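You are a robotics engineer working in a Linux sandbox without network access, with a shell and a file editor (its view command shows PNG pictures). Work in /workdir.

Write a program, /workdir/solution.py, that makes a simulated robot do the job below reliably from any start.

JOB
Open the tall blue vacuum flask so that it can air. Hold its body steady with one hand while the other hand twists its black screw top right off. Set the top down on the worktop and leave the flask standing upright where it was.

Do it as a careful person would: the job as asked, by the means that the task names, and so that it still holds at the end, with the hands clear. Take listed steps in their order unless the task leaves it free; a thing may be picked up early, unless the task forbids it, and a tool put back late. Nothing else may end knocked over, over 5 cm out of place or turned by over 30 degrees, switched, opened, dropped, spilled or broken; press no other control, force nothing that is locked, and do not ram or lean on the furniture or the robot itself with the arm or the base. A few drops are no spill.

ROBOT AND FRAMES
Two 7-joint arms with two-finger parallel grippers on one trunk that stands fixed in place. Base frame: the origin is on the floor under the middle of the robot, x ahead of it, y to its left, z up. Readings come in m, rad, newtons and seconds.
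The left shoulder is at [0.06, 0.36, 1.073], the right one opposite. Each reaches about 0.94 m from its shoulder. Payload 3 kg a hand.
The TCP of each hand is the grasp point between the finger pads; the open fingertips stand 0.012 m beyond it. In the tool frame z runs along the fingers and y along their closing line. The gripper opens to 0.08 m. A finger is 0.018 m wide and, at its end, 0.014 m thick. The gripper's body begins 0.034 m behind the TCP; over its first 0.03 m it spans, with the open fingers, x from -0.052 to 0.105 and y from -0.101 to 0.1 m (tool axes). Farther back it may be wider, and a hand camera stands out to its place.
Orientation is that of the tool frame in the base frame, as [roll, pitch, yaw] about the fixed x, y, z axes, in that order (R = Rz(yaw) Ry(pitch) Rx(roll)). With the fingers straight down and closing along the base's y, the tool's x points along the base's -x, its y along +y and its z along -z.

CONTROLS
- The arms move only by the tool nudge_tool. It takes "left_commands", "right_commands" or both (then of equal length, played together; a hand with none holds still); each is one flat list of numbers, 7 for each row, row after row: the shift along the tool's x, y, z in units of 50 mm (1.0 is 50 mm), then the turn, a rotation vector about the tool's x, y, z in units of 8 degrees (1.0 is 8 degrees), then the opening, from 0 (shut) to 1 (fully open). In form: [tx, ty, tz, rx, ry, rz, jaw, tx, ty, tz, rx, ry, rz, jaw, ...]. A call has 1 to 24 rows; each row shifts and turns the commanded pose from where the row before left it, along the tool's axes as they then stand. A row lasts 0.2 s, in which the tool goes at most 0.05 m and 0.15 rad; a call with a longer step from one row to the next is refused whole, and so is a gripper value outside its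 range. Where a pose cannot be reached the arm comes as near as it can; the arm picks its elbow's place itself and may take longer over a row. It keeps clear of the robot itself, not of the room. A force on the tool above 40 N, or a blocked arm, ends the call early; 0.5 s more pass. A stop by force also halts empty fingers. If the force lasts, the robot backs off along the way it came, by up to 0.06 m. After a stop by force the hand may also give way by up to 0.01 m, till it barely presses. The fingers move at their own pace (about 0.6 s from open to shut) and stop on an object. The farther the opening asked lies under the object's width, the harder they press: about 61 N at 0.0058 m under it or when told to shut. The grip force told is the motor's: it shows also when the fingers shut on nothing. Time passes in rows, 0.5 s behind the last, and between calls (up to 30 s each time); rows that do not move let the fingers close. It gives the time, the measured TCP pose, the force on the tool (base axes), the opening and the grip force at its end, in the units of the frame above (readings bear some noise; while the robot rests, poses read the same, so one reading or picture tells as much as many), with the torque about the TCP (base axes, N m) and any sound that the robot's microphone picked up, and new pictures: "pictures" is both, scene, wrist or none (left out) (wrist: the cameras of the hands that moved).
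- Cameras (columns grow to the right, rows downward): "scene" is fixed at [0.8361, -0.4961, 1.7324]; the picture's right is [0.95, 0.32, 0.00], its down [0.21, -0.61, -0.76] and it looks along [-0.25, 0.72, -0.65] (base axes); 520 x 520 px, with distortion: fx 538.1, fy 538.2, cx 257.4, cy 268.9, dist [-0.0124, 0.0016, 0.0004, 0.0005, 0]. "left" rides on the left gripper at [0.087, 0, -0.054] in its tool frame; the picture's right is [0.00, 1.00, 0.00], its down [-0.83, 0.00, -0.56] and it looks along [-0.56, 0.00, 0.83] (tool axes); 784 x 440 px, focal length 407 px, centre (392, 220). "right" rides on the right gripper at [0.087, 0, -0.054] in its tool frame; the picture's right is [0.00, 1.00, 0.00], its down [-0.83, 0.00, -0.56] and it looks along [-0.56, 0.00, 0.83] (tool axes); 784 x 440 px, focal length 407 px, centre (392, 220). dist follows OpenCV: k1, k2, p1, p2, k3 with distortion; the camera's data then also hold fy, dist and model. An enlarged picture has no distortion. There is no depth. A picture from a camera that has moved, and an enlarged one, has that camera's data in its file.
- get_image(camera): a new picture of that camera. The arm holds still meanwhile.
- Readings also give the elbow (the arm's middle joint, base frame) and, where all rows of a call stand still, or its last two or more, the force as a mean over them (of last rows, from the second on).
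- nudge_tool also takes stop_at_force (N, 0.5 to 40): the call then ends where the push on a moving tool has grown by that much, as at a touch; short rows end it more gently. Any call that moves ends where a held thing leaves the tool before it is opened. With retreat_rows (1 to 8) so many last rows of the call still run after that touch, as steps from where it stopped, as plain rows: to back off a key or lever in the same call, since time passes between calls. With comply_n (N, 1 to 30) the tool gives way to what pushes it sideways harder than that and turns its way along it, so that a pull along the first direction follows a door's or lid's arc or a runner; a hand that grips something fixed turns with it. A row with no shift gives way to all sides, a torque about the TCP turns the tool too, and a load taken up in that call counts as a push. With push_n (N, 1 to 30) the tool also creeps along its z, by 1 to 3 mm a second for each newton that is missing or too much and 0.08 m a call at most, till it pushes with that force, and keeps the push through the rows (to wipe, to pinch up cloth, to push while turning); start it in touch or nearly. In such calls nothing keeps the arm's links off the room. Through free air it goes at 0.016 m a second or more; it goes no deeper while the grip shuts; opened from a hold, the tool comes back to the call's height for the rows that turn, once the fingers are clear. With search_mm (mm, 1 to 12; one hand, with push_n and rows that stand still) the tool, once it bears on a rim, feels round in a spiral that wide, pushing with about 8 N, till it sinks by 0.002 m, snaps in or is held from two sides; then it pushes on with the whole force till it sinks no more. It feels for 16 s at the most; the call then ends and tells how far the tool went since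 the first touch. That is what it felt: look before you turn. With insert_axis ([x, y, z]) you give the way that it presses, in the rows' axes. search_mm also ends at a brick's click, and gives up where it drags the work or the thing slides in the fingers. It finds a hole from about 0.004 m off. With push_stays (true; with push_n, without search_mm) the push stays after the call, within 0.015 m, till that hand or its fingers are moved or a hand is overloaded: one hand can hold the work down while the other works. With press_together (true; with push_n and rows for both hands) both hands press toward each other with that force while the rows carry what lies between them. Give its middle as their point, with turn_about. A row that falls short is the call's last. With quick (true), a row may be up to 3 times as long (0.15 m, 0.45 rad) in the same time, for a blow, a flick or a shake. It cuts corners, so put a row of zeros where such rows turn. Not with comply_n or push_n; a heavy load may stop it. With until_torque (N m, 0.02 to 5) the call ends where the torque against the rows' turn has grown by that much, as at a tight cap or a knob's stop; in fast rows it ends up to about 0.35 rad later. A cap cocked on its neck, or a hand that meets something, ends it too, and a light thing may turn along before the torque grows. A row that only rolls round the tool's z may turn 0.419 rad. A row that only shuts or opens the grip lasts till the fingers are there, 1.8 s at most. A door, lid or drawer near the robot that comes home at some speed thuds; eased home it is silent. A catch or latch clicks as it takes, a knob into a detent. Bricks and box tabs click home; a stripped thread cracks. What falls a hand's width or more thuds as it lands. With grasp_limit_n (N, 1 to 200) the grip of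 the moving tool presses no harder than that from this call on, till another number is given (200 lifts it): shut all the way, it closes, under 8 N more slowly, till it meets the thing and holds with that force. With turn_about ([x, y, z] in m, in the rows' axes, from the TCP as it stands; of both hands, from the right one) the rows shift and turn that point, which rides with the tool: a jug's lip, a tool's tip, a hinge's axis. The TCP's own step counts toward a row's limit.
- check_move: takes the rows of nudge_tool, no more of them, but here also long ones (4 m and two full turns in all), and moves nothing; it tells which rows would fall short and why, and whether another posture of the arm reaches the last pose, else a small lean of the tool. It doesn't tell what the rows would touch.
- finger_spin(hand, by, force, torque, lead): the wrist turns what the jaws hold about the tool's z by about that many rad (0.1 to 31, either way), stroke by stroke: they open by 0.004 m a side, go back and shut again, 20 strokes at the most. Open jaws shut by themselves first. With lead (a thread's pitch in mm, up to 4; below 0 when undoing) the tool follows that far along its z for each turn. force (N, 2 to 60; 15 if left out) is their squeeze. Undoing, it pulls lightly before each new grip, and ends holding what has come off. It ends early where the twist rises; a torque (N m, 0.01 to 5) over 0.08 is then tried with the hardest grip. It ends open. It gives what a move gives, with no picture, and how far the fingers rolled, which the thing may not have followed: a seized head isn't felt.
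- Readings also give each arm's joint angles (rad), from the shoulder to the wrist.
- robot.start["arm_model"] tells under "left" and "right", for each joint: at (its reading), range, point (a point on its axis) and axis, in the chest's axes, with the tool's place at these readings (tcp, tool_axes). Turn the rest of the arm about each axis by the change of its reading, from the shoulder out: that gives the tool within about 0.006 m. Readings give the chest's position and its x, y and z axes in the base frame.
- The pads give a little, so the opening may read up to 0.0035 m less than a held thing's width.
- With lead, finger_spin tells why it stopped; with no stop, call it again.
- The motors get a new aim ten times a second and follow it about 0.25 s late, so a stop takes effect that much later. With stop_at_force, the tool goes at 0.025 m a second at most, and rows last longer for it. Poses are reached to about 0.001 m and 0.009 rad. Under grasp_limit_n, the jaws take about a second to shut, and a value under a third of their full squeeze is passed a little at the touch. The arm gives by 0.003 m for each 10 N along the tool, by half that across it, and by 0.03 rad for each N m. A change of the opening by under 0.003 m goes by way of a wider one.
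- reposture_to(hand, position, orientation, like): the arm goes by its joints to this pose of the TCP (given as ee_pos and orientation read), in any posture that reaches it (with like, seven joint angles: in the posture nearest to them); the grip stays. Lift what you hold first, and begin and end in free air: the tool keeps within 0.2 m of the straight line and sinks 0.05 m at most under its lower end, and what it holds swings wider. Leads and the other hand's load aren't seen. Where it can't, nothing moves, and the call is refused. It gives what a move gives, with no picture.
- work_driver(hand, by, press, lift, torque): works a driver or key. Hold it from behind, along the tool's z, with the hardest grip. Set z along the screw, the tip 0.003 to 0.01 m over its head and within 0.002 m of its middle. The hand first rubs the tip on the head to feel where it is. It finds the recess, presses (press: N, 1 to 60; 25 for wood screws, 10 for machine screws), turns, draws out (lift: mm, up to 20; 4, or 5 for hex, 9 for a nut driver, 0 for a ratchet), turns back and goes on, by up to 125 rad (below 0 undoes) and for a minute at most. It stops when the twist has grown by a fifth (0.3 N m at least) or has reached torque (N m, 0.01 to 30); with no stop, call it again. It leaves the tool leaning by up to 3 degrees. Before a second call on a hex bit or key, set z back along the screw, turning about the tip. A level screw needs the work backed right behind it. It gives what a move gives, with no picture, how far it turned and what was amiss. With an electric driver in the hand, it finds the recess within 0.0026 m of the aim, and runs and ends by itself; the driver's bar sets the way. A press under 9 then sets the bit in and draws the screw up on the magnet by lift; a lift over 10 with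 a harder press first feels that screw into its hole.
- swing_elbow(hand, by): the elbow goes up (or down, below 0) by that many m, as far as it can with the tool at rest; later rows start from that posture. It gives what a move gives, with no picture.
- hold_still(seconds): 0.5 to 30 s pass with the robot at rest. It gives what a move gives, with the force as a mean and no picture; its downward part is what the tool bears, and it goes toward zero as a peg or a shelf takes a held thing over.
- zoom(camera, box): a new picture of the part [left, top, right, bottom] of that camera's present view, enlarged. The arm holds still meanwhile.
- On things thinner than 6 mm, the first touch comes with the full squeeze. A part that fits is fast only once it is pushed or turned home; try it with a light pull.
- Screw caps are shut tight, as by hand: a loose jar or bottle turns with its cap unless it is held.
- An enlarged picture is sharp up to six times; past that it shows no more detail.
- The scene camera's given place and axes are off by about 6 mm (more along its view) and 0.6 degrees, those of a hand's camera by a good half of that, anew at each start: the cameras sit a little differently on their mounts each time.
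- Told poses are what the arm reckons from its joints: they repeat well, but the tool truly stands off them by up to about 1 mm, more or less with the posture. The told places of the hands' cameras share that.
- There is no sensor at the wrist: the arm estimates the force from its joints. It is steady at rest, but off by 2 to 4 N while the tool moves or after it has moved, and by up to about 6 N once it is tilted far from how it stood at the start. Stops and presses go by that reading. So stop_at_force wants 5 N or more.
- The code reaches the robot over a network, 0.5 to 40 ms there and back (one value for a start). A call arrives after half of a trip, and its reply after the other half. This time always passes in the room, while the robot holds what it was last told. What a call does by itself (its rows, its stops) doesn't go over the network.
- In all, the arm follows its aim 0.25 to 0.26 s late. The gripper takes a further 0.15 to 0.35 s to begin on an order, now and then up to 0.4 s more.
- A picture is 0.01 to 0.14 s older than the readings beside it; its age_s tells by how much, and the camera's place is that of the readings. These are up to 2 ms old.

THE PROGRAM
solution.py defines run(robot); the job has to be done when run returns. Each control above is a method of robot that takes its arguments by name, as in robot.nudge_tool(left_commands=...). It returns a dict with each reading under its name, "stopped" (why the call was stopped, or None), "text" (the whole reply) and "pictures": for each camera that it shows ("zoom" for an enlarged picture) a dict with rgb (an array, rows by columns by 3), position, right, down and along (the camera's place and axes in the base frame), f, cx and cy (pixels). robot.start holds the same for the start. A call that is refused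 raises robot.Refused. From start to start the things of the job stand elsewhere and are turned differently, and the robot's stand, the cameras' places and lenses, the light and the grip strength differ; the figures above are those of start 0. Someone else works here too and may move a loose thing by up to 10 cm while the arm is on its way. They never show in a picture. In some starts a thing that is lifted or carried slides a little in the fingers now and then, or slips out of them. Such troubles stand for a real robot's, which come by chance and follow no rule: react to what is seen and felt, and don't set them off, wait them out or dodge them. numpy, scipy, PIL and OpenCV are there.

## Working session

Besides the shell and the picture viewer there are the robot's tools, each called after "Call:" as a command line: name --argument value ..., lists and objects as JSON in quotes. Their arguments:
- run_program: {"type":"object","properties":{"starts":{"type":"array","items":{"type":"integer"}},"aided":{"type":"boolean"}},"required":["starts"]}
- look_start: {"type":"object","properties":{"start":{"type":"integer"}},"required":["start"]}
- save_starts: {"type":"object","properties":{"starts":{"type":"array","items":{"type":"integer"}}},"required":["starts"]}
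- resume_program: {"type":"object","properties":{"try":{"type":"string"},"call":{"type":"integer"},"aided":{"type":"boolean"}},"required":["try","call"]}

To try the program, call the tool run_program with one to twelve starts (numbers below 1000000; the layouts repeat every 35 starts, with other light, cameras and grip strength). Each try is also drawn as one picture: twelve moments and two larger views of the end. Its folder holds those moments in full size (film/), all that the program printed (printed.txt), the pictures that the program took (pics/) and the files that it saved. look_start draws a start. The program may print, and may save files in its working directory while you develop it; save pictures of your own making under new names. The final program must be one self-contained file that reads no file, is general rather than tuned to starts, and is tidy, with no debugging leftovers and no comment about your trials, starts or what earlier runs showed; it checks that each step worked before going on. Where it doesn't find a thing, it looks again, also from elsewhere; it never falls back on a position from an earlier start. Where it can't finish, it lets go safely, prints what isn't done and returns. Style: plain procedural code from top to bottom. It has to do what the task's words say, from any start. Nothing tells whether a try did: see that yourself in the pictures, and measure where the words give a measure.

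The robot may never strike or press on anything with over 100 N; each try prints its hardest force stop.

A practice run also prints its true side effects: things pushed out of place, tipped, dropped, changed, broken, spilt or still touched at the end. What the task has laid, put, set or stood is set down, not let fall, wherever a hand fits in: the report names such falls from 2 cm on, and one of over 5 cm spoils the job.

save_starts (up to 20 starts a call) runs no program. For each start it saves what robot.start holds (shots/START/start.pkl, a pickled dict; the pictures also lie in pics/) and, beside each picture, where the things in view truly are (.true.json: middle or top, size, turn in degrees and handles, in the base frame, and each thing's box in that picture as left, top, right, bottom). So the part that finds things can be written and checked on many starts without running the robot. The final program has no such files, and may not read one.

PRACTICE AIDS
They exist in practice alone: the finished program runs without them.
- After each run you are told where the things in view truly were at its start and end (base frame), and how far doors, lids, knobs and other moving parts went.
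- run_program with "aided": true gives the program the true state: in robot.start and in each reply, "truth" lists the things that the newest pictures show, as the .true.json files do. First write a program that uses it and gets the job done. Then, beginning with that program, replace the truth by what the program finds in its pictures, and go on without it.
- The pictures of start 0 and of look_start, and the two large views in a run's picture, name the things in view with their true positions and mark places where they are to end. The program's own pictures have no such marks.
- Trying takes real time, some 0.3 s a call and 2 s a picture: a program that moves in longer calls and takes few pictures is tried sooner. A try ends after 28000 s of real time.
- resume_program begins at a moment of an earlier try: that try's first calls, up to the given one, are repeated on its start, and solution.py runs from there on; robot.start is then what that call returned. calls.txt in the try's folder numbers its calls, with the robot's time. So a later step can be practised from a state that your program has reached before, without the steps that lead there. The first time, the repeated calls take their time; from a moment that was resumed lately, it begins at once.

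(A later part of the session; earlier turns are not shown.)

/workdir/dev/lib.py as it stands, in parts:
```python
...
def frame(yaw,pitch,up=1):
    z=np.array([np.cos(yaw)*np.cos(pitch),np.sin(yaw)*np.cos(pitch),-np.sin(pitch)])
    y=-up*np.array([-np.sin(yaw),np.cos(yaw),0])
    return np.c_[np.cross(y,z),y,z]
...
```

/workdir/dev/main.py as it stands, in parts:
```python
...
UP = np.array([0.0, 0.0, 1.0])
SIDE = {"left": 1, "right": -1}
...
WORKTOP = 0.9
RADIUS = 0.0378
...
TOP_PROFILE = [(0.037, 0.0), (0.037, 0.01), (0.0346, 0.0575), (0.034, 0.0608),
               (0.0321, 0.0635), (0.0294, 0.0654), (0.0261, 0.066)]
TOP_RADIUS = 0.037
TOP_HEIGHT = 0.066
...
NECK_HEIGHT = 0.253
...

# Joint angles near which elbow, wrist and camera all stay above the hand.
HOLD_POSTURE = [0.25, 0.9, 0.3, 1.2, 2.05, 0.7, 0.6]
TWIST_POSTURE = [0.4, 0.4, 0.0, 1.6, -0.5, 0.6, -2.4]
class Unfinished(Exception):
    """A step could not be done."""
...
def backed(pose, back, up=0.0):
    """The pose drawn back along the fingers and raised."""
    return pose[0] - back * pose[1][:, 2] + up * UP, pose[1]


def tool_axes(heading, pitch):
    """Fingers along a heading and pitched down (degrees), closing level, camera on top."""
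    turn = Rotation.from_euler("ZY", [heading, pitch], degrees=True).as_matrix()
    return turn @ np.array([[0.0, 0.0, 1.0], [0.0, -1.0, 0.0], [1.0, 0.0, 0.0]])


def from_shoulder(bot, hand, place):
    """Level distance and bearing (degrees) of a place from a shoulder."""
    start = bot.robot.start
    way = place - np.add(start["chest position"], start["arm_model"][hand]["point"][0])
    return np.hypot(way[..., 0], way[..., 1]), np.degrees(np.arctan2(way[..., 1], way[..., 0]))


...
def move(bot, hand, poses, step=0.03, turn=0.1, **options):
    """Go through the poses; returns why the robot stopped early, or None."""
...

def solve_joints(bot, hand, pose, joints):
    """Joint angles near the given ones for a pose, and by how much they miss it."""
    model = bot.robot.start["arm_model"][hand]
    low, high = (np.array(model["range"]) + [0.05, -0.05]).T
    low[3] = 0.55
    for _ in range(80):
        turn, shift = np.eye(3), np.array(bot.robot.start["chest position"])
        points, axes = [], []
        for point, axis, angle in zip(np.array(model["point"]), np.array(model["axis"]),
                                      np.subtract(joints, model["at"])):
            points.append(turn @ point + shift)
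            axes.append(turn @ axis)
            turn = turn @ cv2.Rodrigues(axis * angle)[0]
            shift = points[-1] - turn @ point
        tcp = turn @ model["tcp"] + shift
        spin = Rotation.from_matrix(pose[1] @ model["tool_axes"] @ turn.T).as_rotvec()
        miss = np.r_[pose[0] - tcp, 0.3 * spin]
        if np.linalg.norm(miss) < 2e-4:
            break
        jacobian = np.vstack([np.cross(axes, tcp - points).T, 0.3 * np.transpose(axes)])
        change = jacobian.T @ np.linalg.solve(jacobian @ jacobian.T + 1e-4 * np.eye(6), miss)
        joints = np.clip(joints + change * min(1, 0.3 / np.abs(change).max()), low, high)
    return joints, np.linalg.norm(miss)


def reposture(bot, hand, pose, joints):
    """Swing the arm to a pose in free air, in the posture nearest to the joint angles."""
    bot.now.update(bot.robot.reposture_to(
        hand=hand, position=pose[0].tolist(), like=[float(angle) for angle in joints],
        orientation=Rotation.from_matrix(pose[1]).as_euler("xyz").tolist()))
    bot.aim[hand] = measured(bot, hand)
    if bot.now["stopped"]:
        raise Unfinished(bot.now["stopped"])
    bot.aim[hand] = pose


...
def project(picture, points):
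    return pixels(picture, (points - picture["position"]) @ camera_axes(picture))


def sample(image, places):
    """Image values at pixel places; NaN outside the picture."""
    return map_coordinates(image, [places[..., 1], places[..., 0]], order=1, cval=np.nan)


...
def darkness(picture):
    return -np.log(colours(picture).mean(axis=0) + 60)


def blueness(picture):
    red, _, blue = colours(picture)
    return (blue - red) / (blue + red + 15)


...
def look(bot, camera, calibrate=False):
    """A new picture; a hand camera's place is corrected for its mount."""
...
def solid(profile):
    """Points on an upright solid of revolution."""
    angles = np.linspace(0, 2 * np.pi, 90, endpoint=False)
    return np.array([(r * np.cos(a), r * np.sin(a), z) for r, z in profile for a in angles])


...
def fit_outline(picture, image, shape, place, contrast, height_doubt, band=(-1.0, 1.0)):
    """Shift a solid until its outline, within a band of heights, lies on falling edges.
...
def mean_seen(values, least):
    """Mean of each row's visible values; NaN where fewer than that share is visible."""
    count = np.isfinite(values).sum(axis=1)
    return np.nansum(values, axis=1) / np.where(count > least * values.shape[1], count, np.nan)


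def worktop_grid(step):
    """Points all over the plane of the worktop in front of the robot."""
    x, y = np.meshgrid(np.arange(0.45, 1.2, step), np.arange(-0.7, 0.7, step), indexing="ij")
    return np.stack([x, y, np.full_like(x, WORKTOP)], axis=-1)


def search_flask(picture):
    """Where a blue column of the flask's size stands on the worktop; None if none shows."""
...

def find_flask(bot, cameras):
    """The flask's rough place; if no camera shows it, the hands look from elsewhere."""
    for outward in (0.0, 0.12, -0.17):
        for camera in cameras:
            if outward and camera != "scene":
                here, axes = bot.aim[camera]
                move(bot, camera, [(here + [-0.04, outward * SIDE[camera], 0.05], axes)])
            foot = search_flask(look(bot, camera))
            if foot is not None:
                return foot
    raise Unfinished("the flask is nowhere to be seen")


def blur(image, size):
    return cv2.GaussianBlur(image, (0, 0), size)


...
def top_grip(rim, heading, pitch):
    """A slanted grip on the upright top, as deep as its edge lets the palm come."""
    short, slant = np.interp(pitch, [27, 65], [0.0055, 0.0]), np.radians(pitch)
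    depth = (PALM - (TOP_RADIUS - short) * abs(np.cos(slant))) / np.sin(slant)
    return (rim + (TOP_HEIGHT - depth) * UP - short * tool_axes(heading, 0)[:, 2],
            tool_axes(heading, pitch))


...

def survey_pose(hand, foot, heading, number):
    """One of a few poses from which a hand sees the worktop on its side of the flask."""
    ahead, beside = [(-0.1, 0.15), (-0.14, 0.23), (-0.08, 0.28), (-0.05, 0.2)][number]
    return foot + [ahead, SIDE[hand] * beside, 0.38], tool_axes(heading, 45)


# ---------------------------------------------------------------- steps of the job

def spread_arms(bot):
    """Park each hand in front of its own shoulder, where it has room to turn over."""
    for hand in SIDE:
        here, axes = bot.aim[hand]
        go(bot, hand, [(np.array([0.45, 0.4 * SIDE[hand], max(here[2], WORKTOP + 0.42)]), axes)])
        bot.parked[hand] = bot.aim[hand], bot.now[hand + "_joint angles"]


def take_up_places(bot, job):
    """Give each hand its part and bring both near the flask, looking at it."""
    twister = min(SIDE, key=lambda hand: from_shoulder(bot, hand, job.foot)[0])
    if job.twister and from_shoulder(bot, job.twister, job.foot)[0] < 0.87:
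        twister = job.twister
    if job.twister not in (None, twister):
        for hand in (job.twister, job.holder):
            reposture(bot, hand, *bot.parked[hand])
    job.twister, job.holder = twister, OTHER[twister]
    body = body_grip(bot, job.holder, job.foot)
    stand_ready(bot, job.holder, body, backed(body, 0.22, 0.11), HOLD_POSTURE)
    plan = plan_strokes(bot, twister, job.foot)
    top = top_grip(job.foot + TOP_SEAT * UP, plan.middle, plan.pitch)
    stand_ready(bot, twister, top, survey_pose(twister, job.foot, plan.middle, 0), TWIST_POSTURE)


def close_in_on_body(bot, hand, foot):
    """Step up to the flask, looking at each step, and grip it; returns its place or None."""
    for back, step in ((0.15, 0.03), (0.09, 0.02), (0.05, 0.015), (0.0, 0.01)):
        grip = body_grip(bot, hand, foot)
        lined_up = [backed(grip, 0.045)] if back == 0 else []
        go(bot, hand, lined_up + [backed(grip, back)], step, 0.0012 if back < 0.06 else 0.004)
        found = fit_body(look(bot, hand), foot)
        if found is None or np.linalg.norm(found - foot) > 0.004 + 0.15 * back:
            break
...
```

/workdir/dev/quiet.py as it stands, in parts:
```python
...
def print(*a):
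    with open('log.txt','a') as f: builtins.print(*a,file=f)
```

```bash
cd /workdir; for s in 16 18; do sed 's/q \[[^]]*\]//' runs/012_start$s/log.txt | grep fit_outline | head -8 | cut -c1-100; done; tail -14 runs/012_start19/log.txt | sed 's/q \[[^]]*\]//'| cut -c1-150
cat > dev/show.py <<'EOF'
import sys,pickle,glob,cv2,numpy as np
n,w=int(sys.argv[1]),int(sys.argv[2]);ims=[]
for f in sys.argv[3:]:
    p=pickle.load(open(f,'rb'));im=p['rgb'][...,::-1].copy();im=cv2.resize(im,(w,int(im.shape[0]*w/im.shape[1])),interpolation=cv2.INTER_AREA)
    cv2.putText(im,f.split('/')[-2][4:]+' '+f.split('/')[-1][5:13],(4,14),0,.45,(0,255,255),1);ims.append(im)
h=max(i.shape[0] for i in ims)
ims=[np.pad(i,((0,h-i.shape[0]),(0,0),(0,0))) for i in ims]
while len(ims)%n:ims.append(ims[0]*0)
cv2.imwrite('/workdir/dev/a.png',np.vstack([np.hstack(ims[k:k+n]) for k in range(0,len(ims),n)]))
EOF
python3 dev/show.py 3 500 runs/012_start16/look_06* runs/012_start18/look_06* runs/012_start19/look_{09,10,11,12}*
```

```text
  = fit_outline (array([ 0.795 , -0.2077,  0.9   ]), np.float64(0.9))
  = fit_outline (array([ 0.7946, -0.2072,  0.9   ]), np.float64(0.9312977099236641))
  = fit_outline (array([ 0.7943, -0.2072,  0.9   ]), np.float64(0.9526627218934911))
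  = fit_outline (array([ 0.7943, -0.2072,  0.9   ]), 0.0)
  = fit_outline (array([ 0.7944, -0.2076,  0.9   ]), np.float64(0.9))
  = fit_outline (array([ 0.7942, -0.2072,  0.9   ]), np.float64(0.9384615384615385))
  = fit_outline (array([ 0.7942, -0.2076,  0.9   ]), np.float64(0.9583333333333334))
  = fit_outline (array([ 0.7942, -0.2076,  0.9   ]), 0.0)
  = fit_outline (array([0.7855, 0.1781, 0.9   ]), np.float64(1.0))
  = fit_outline (array([0.7858, 0.177 , 0.9   ]), np.float64(1.0))
  = fit_outline (array([0.7854, 0.1777, 0.9   ]), np.float64(0.9657142857142857))
  = fit_outline (array([0.7854, 0.1777, 0.9   ]), 0.0)
  = fit_outline (array([0.786 , 0.1785, 0.9   ]), np.float64(1.0))
  = fit_outline (array([0.7853, 0.1778, 0.9   ]), np.float64(0.9925373134328358))
  = fit_outline (array([0.7851, 0.1783, 0.9   ]), np.float64(0.9770114942528736))
  = fit_outline (array([0.7714, 0.178 , 0.9   ]), 0.0)
20 nudge l locate_top 25.4 [0.6391, 0.171, 1.2563] F [-0.3, -1.7, 1.2] w 0.0801 
21 look left locate_top [([0.671, 0.169, 1.027], -97.0, 0), ([0.671, 0.169, 1.132], -97.0, 0)]
  = fit_outline (array([0.6676, 0.1717, 1.0889]), np.float64(0.648936170212766))
22 check every row is in reach
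23 check every row is in reach
24 nudge l grip_top/unscrew_top 28.4 [0.6563, 0.1795, 1.1741] F [-1.5, -1.1, -0.9] w 0.0801 
25 look left grip_top/unscrew_top [([0.671, 0.169, 1.026], -97.0, 0), ([0.671, 0.169, 1.132], -97.0, 0)]
  = fit_outline (array([0.6709, 0.1695, 1.0989]), np.float64(0.872093023255814))
26 nudge l grip_top/unscrew_top 29.2 [0.6516, 0.1826, 1.1881] F [0.3, -1.2, -1.5] w 0.0801 
27 look left grip_top/unscrew_top [([0.671, 0.169, 1.026], -97.0, 0), ([0.671, 0.169, 1.132], -97.0, 0)]
  = fit_outline (array([0.6711, 0.1696, 1.0992]), np.float64(0.8169934640522876))
28 nudge l grip_top/unscrew_top 30.2 [0.6461, 0.1854, 1.2069] F [-0.8, -1.4, -1.0] w 0.0801 
29 look left grip_top/unscrew_top [([0.671, 0.169, 1.026], -97.0, 0), ([0.671, 0.169, 1.132], -97.0, 0)]
  = fit_outline (array([0.6713, 0.1693, 1.0989]), np.float64(0.8872180451127819))
```

View /workdir/dev/a.png

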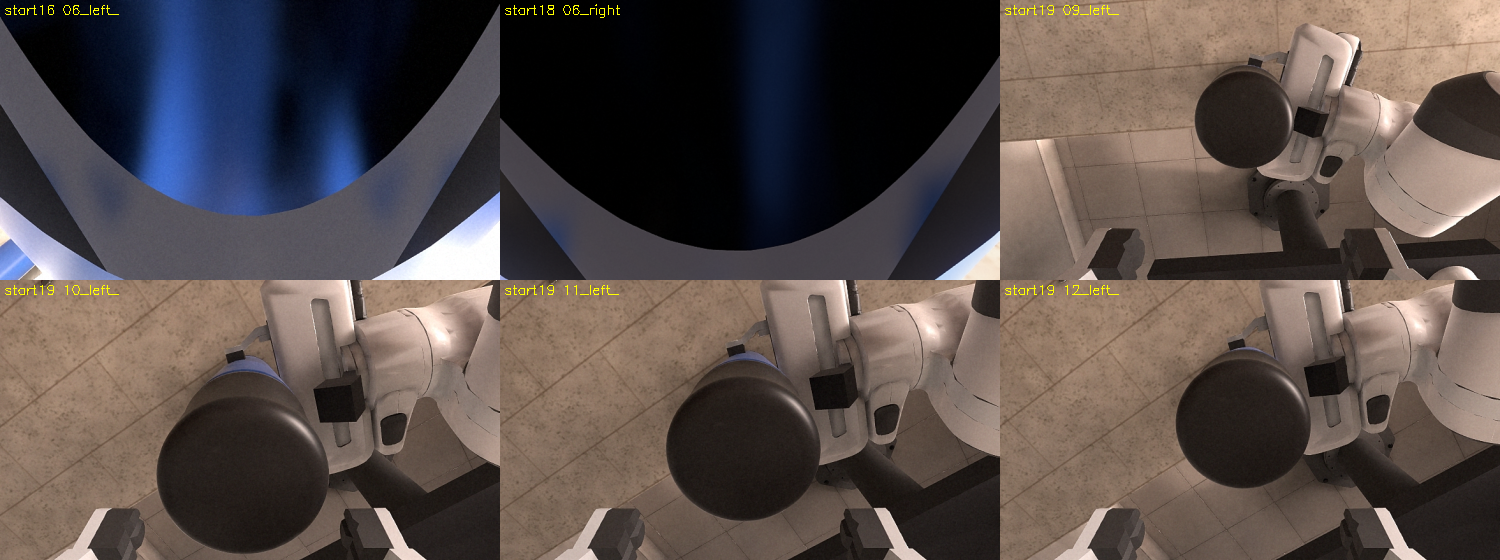

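```bash
cd /workdir; python3 dev/show.py 4 392 $(for s in 1 9 11 13 22 25 26 27; do ls runs/012_start$s/look*{left,right}_set_top*; done); python3 - <<'EOF'
import pickle,glob
for f in sorted(glob.glob('/workdir/runs/012*/look*set_top*')):
    p=pickle.load(open(f,'rb'))
    t=[(t['centre'],t['tilt'],t['yaw']) for t in p['truth'] if t['name']=='flask cup']
    if t: print(f[18:42],t)
EOF
```

```text
(no output)
```

View /workdir/dev/a.png

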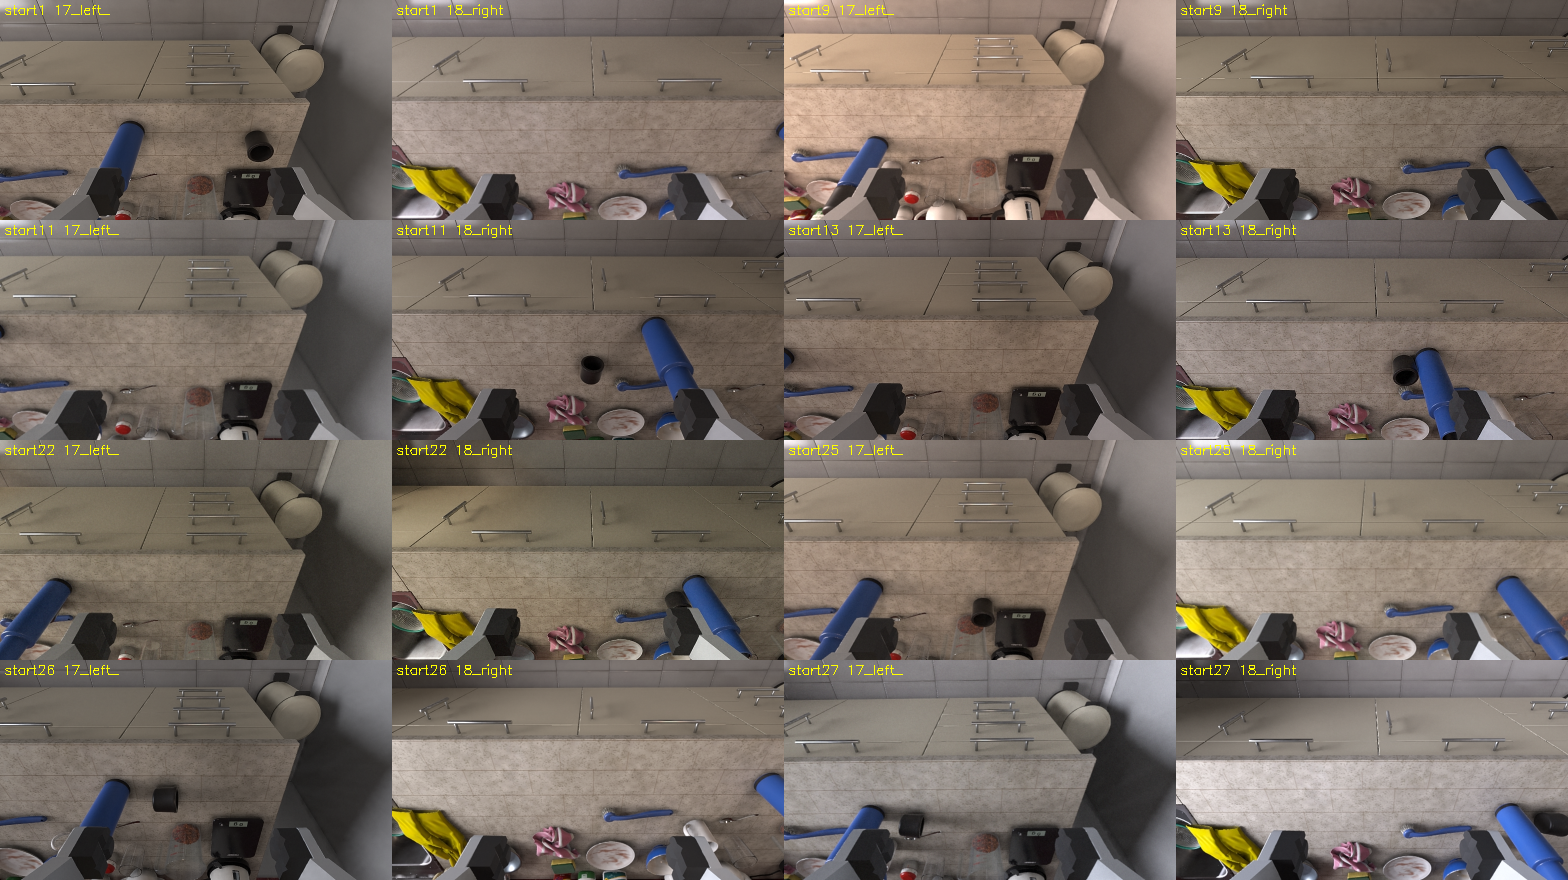

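```bash
cd /workdir; python3 - <<'EOF'
s=open('dev/main.py').read()
def swap(a,b,new):
    global s
    i=s.index(a); j=s.index(b,i) if b else len(s)
    s=s[:i]+new+s[j:]

s=s.replace('''# Joint angles near which''','''# Balls (x, y, z, radius in the tool's axes) that fill a hand: fingers, palm, camera and wrist.
HAND = np.array([[0, y, -5, 18] for y in (-48, 48)] + [[0, y, -62, 37] for y in range(-80, 81, 40)]
                + [[87, 0, -60, 35], [0, 0, -120, 50], [0, 0, -200, 60]]) / 1000

# Joint angles near which''')

swap('def solve_joints','def reposture','''def arm_shape(bot, hand, joints):
    """Each joint's point and axis, and the tool's pose, at these joint angles."""
    model = bot.robot.start["arm_model"][hand]
    turn, shift = np.eye(3), np.array(bot.robot.start["chest position"])
    points, axes = [], []
    for point, axis, angle in zip(np.array(model["point"]), np.array(model["axis"]),
                                  np.subtract(joints, model["at"])):
        points.append(turn @ point + shift)
        axes.append(turn @ axis)
        turn = turn @ cv2.Rodrigues(axis * angle)[0]
        shift = points[-1] - turn @ point
    return points, axes, (turn @ model["tcp"] + shift, turn @ np.transpose(model["tool_axes"]))


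def solve_joints(bot, hand, pose, joints):
    """Joint angles near the given ones for a pose, and by how much they miss it."""
    low, high = (np.array(bot.robot.start["arm_model"][hand]["range"]) + [0.05, -0.05]).T
    low[3] = 0.55
    for _ in range(40):
        points, axes, (tcp, tool) = arm_shape(bot, hand, joints)
        miss = np.r_[pose[0] - tcp, 0.3 * Rotation.from_matrix(pose[1] @ tool.T).as_rotvec()]
        if np.linalg.norm(miss) < 2e-4:
            break
        jacobian = np.vstack([np.cross(axes, tcp - points).T, 0.3 * np.transpose(axes)])
        change = jacobian.T @ np.linalg.solve(jacobian @ jacobian.T + 1e-4 * np.eye(6), miss)
        joints = np.clip(joints + change * min(1, 0.3 / np.abs(change).max()), low, high)
    return joints, np.linalg.norm(miss)


def keeps_clear(pose, foot, forearm=()):
    """Whether a hand in this pose, and points of its forearm, stay off worktop and flask."""
    centres = np.vstack([pose[0] + HAND[:, :3] @ pose[1].T, *forearm])
    radii = np.r_[HAND[:, 3], np.full(len(forearm), 0.07)]
    heights = centres[:, 2] - WORKTOP
    on_axis = foot + np.outer(np.minimum(heights, NECK_HEIGHT - 0.02), UP)
    gaps = np.minimum(heights, np.linalg.norm(centres - on_axis, axis=1) - RADIUS - 0.006)
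    return (gaps - radii).min() > 0.004


def rehearse(bot, hand, joints, poses, foot):
    """Joint angles at the end of a path; None if the arm would fall short or touch on the way."""
    for (here, axes), (there, wanted) in zip(poses, poses[1:]):
        spin = Rotation.from_matrix(axes.T @ wanted).as_rotvec()
        count = int(max(np.linalg.norm(there - here) / 0.04, np.linalg.norm(spin) / 0.25)) + 2
        for part in np.linspace(0, 1, count):
            pose = here + part * (there - here), axes @ cv2.Rodrigues(part * spin)[0]
            joints, miss = solve_joints(bot, hand, pose, joints)
            elbow, wrist = arm_shape(bot, hand, joints)[0][3:5]
            if miss > 0.001 or not keeps_clear(pose, foot, np.linspace(elbow, wrist, 8)):
                return None
    return joints


''')

swap('def find_flask','def blur','''def search_top(picture):
    """For each point of the worktop's grid, how much it looks like a black thing of the top's size."""
    middles = worktop_grid(0.005).reshape(-1, 3) + TOP_RADIUS * UP
    toward = picture["position"] - middles
    across = np.cross(toward, picture["down"])
    across, upward = (way / np.linalg.norm(way, axis=1, keepdims=True)
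                      for way in (across, np.cross(toward, across)))
    dark, blue = (image - np.nanmedian(image) for image in (darkness(picture), blueness(picture)))
    image = np.clip((dark - 0.2) / 0.25, 0, 1) * (blue < 0.25)

    def black_share(radii):
        points = np.stack([middles + radius * (np.cos(a) * across + np.sin(a) * upward)
                           for radius in radii for a in np.radians(range(0, 360, 30))], axis=1)
        return mean_seen(sample(image, project(picture, points)), 0.55)

    return np.nan_to_num(black_share((0.015, 0.03)) - black_share((0.056,)))


def fit_fallen_top(picture, middle, turns):
    """The middle and turn with which the top best fits the picture; None if none does."""
    image, fits = darkness(picture), []
    for turn in turns:
        shape = (solid(TOP_PROFILE) - TOP_HEIGHT / 2 * UP) @ turn.T
        guess = np.r_[middle[:2], WORKTOP - shape[:, 2].min()]
        fits.append((*fit_outline(picture, image, shape, guess, 0.06, 0.003), turn))
    middle, share, turn = max(fits, key=lambda fit: fit[1])
    return (middle, turn) if share > 0.55 else None


def find_flask(bot, cameras):
    """The flask's rough place; if no camera shows it, the hands look from elsewhere."""
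    for outward in (0.0, 0.12, -0.17):
        for camera in cameras:
            if outward and camera != "scene":
                here, axes = bot.aim[camera]
                move(bot, camera, [(here + [-0.04, outward * SIDE[camera], 0.05], axes)])
            foot = search_flask(look(bot, camera))
            if foot is not None:
                return foot
    raise Unfinished("the flask is nowhere to be seen")


''')

swap('def tool_axes','def from_shoulder','''def placed(frame, pose):
    """A pose given within a frame, which is a pose itself."""
    return frame[0] + frame[1] @ pose[0], frame[1] @ pose[1]


def turned(heading, pitch=0.0):
    """The turn to a heading and down by a pitch (degrees)."""
    return Rotation.from_euler("ZY", [heading, pitch], degrees=True).as_matrix()


def tool_axes(heading, pitch):
    """Fingers along a heading and pitched down, closing level, camera on top."""
    return turned(heading, pitch) @ np.array([[0.0, 0.0, 1.0], [0.0, -1.0, 0.0], [1.0, 0.0, 0.0]])


''')

swap('def survey_pose','# ---------------------------------------------------------------- steps','''def survey_pose(hand, foot, heading, number):
    """One of a few poses from which a hand sees the worktop on its side of the flask."""
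    ahead, beside = [(-0.1, 0.15), (-0.14, 0.23), (-0.08, 0.28), (-0.05, 0.2)][number]
    return foot + [ahead, SIDE[hand] * beside, 0.38], tool_axes(heading, 45)


def is_lying(top):
    return abs(top[1][2, 2]) < 0.5


def fallen_grips(top):
    """Grips about the fallen top's middle, each with the turn in which it then puts the top down.

    Those round its side stand it up. Those on its ends can only lay it where there is more room.
    """
    grips = [(placed((np.zeros(3), end @ turned(heading)), top_grip(-TOP_HEIGHT / 2 * UP, 0, pitch)),
              (end @ turned(heading)).T)
             for pitch in (60, 45, 75, 28, 118) for heading in range(0, 360, 15)
             for end in (turned(0), turned(0, 180))]
    grips.sort(key=lambda option: round(abs(placed(top, option[0])[1][2, 1]), 2))
    if is_lying(top):
        lying = turned(0, 90)
        grips += [(placed((np.zeros(3), lying.T), (0.027 * UP, tool_axes(heading, pitch))), lying)
                  for pitch in (75, 90, 60, 105, 45, 120) for heading in (90, -90)]
    return grips


def plan_pick(bot, hand, top, spots, foot):
    """A way to take the fallen top to a spot that stays in reach and off the flask, or None."""
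    for grip, rest in fallen_grips(top):
        pick = placed(top, grip)
        if not keeps_clear(pick, foot):
            continue
        lying = is_lying((None, rest))
        headings = (0, 180, 25, 205, -25, 155) if lying else range(0, 360, 30)
        puts = [(spot + (TOP_RADIUS if lying else TOP_HEIGHT / 2) * UP, turned(heading) @ rest)
                for spot in spots for heading in headings]
        puts.sort(key=lambda put: -round(np.trace(put[1].T @ top[1]), 2))
        way_in = [backed(pick, 0.07, 0.33), backed(pick, 0.07), pick]
        for roll in (-2.4, -0.8, 0.8):
            ready = rehearse(bot, hand, TWIST_POSTURE[:6] + [roll], way_in[::-1], foot)
            if ready is None:
                continue
            lifted = rehearse(bot, hand, ready, way_in + [backed(pick, 0, 0.07)], foot)
            for put in [] if lifted is None else puts:
                down = placed(put, grip)
                way = [backed(pick, 0, 0.07), backed(down, 0, 0.07), down, backed(down, 0.1)]
                if keeps_clear(down, foot) and rehearse(bot, hand, lifted, way, foot) is not None:
                    return SimpleNamespace(grip=grip, way_in=way_in, joints=ready, put=put)
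    return None


''')
open('dev/main.py','w').write(s)
EOF
cat > dev/t6.py <<'EOF'
import main as M, pickle, glob, numpy as np, time
from types import SimpleNamespace as NS
np.set_printoptions(precision=3,suppress=True,linewidth=190)
G=M.worktop_grid(0.005).reshape(-1,3)
for d in sorted(glob.glob('../runs/012*')):
    o=[]
    for f in sorted(glob.glob(d+'/look*set_top*')):
        p=pickle.load(open(f,'rb'));sc=M.search_top(p);o.append((G[sc.argmax()][:2],round(float(sc.max()),2)))
    print(d[8:],o)
S=pickle.load(open('../shots/0/start.pkl','rb'));bot=NS(robot=NS(start=S))
foot=np.array([.8,0,.9]);spots=[np.array([.82,.19,.9]),np.array([.8,.26,.9]),np.array([.75,.2,.9])]
for x,y in [(.72,.2),(.8,.2),(.88,.2),(.8,.078),(.8,.5),(.92,.45),(.72,.03)]:
    o=[]
    for turn in [M.turned(0)]+[M.turned(a,90) for a in range(0,180,30)]:
        t0=time.time();top=(np.array([x,y,.937]),turn);r=M.plan_pick(bot,'left',top,spots,foot)
        o.append(('-' if r is None else 'L' if M.is_lying(r.put) else 'S')+'%.0f'%(time.time()-t0))
    print(x,y,*o)
EOF
cd dev; python3 t6.py
```

```text
012_start1 [(array([0.79 , 0.585]), 0.98), (array([ 1.11 , -0.135]), 0.54), (array([0.75 , 0.075]), 0.52)]
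012_start11 [(array([1.105, 0.54 ]), 0.57), (array([ 0.835, -0.39 ]), 0.98), (array([ 0.845, -0.36 ]), 0.97)]
012_start13 [(array([0.925, 0.65 ]), 0.58), (array([ 0.81 , -0.305]), 0.93), (array([ 0.815, -0.275]), 1.0)]
012_start16 []
012_start18 []
012_start19 []
012_start22 [(array([0.975, 0.65 ]), 0.57), (array([ 0.89, -0.1 ]), 0.98), (array([ 0.915, -0.08 ]), 0.77)]
012_start25 [(array([0.905, 0.41 ]), 0.71), (array([ 1.16 , -0.195]), 0.52), (array([0.89, 0.38]), 0.72)]
012_start26 [(array([0.77, 0.32]), 0.99), (array([ 1.1 , -0.65]), 0.65), (array([0.79, 0.3 ]), 0.87)]
012_start27 [(array([0.865, 0.19 ]), 0.88), (array([0.86 , 0.155]), 0.91), (array([1.125, 0.525]), 0.59)]
012_start4 [(array([1.105, 0.535]), 0.58), (array([ 1.12, -0.68]), 0.65), (array([ 0.64 , -0.155]), 0.65)]
012_start9 [(array([0.975, 0.42 ]), 0.57), (array([1.15, 0.28]), 0.58), (array([1.145, 0.54 ]), 0.79)]
0.72 0.2 S0 S0 S0 S0 S0 S0 S0
0.8 0.2 S0 S0 S0 S0 S0 S0 S0
0.88 0.2 S1 S0 -1 L1 L1 S0 S0
0.8 0.078 S0 -0 -0 -0 S0 S0 S0
0.8 0.5 S0 S0 S0 S0 S0 S0 S0
0.92 0.45 S1 -1 S0 S0 L1 -1 S0
0.72 0.03 S0 S0 L1 L0 L0 S0 S0
```

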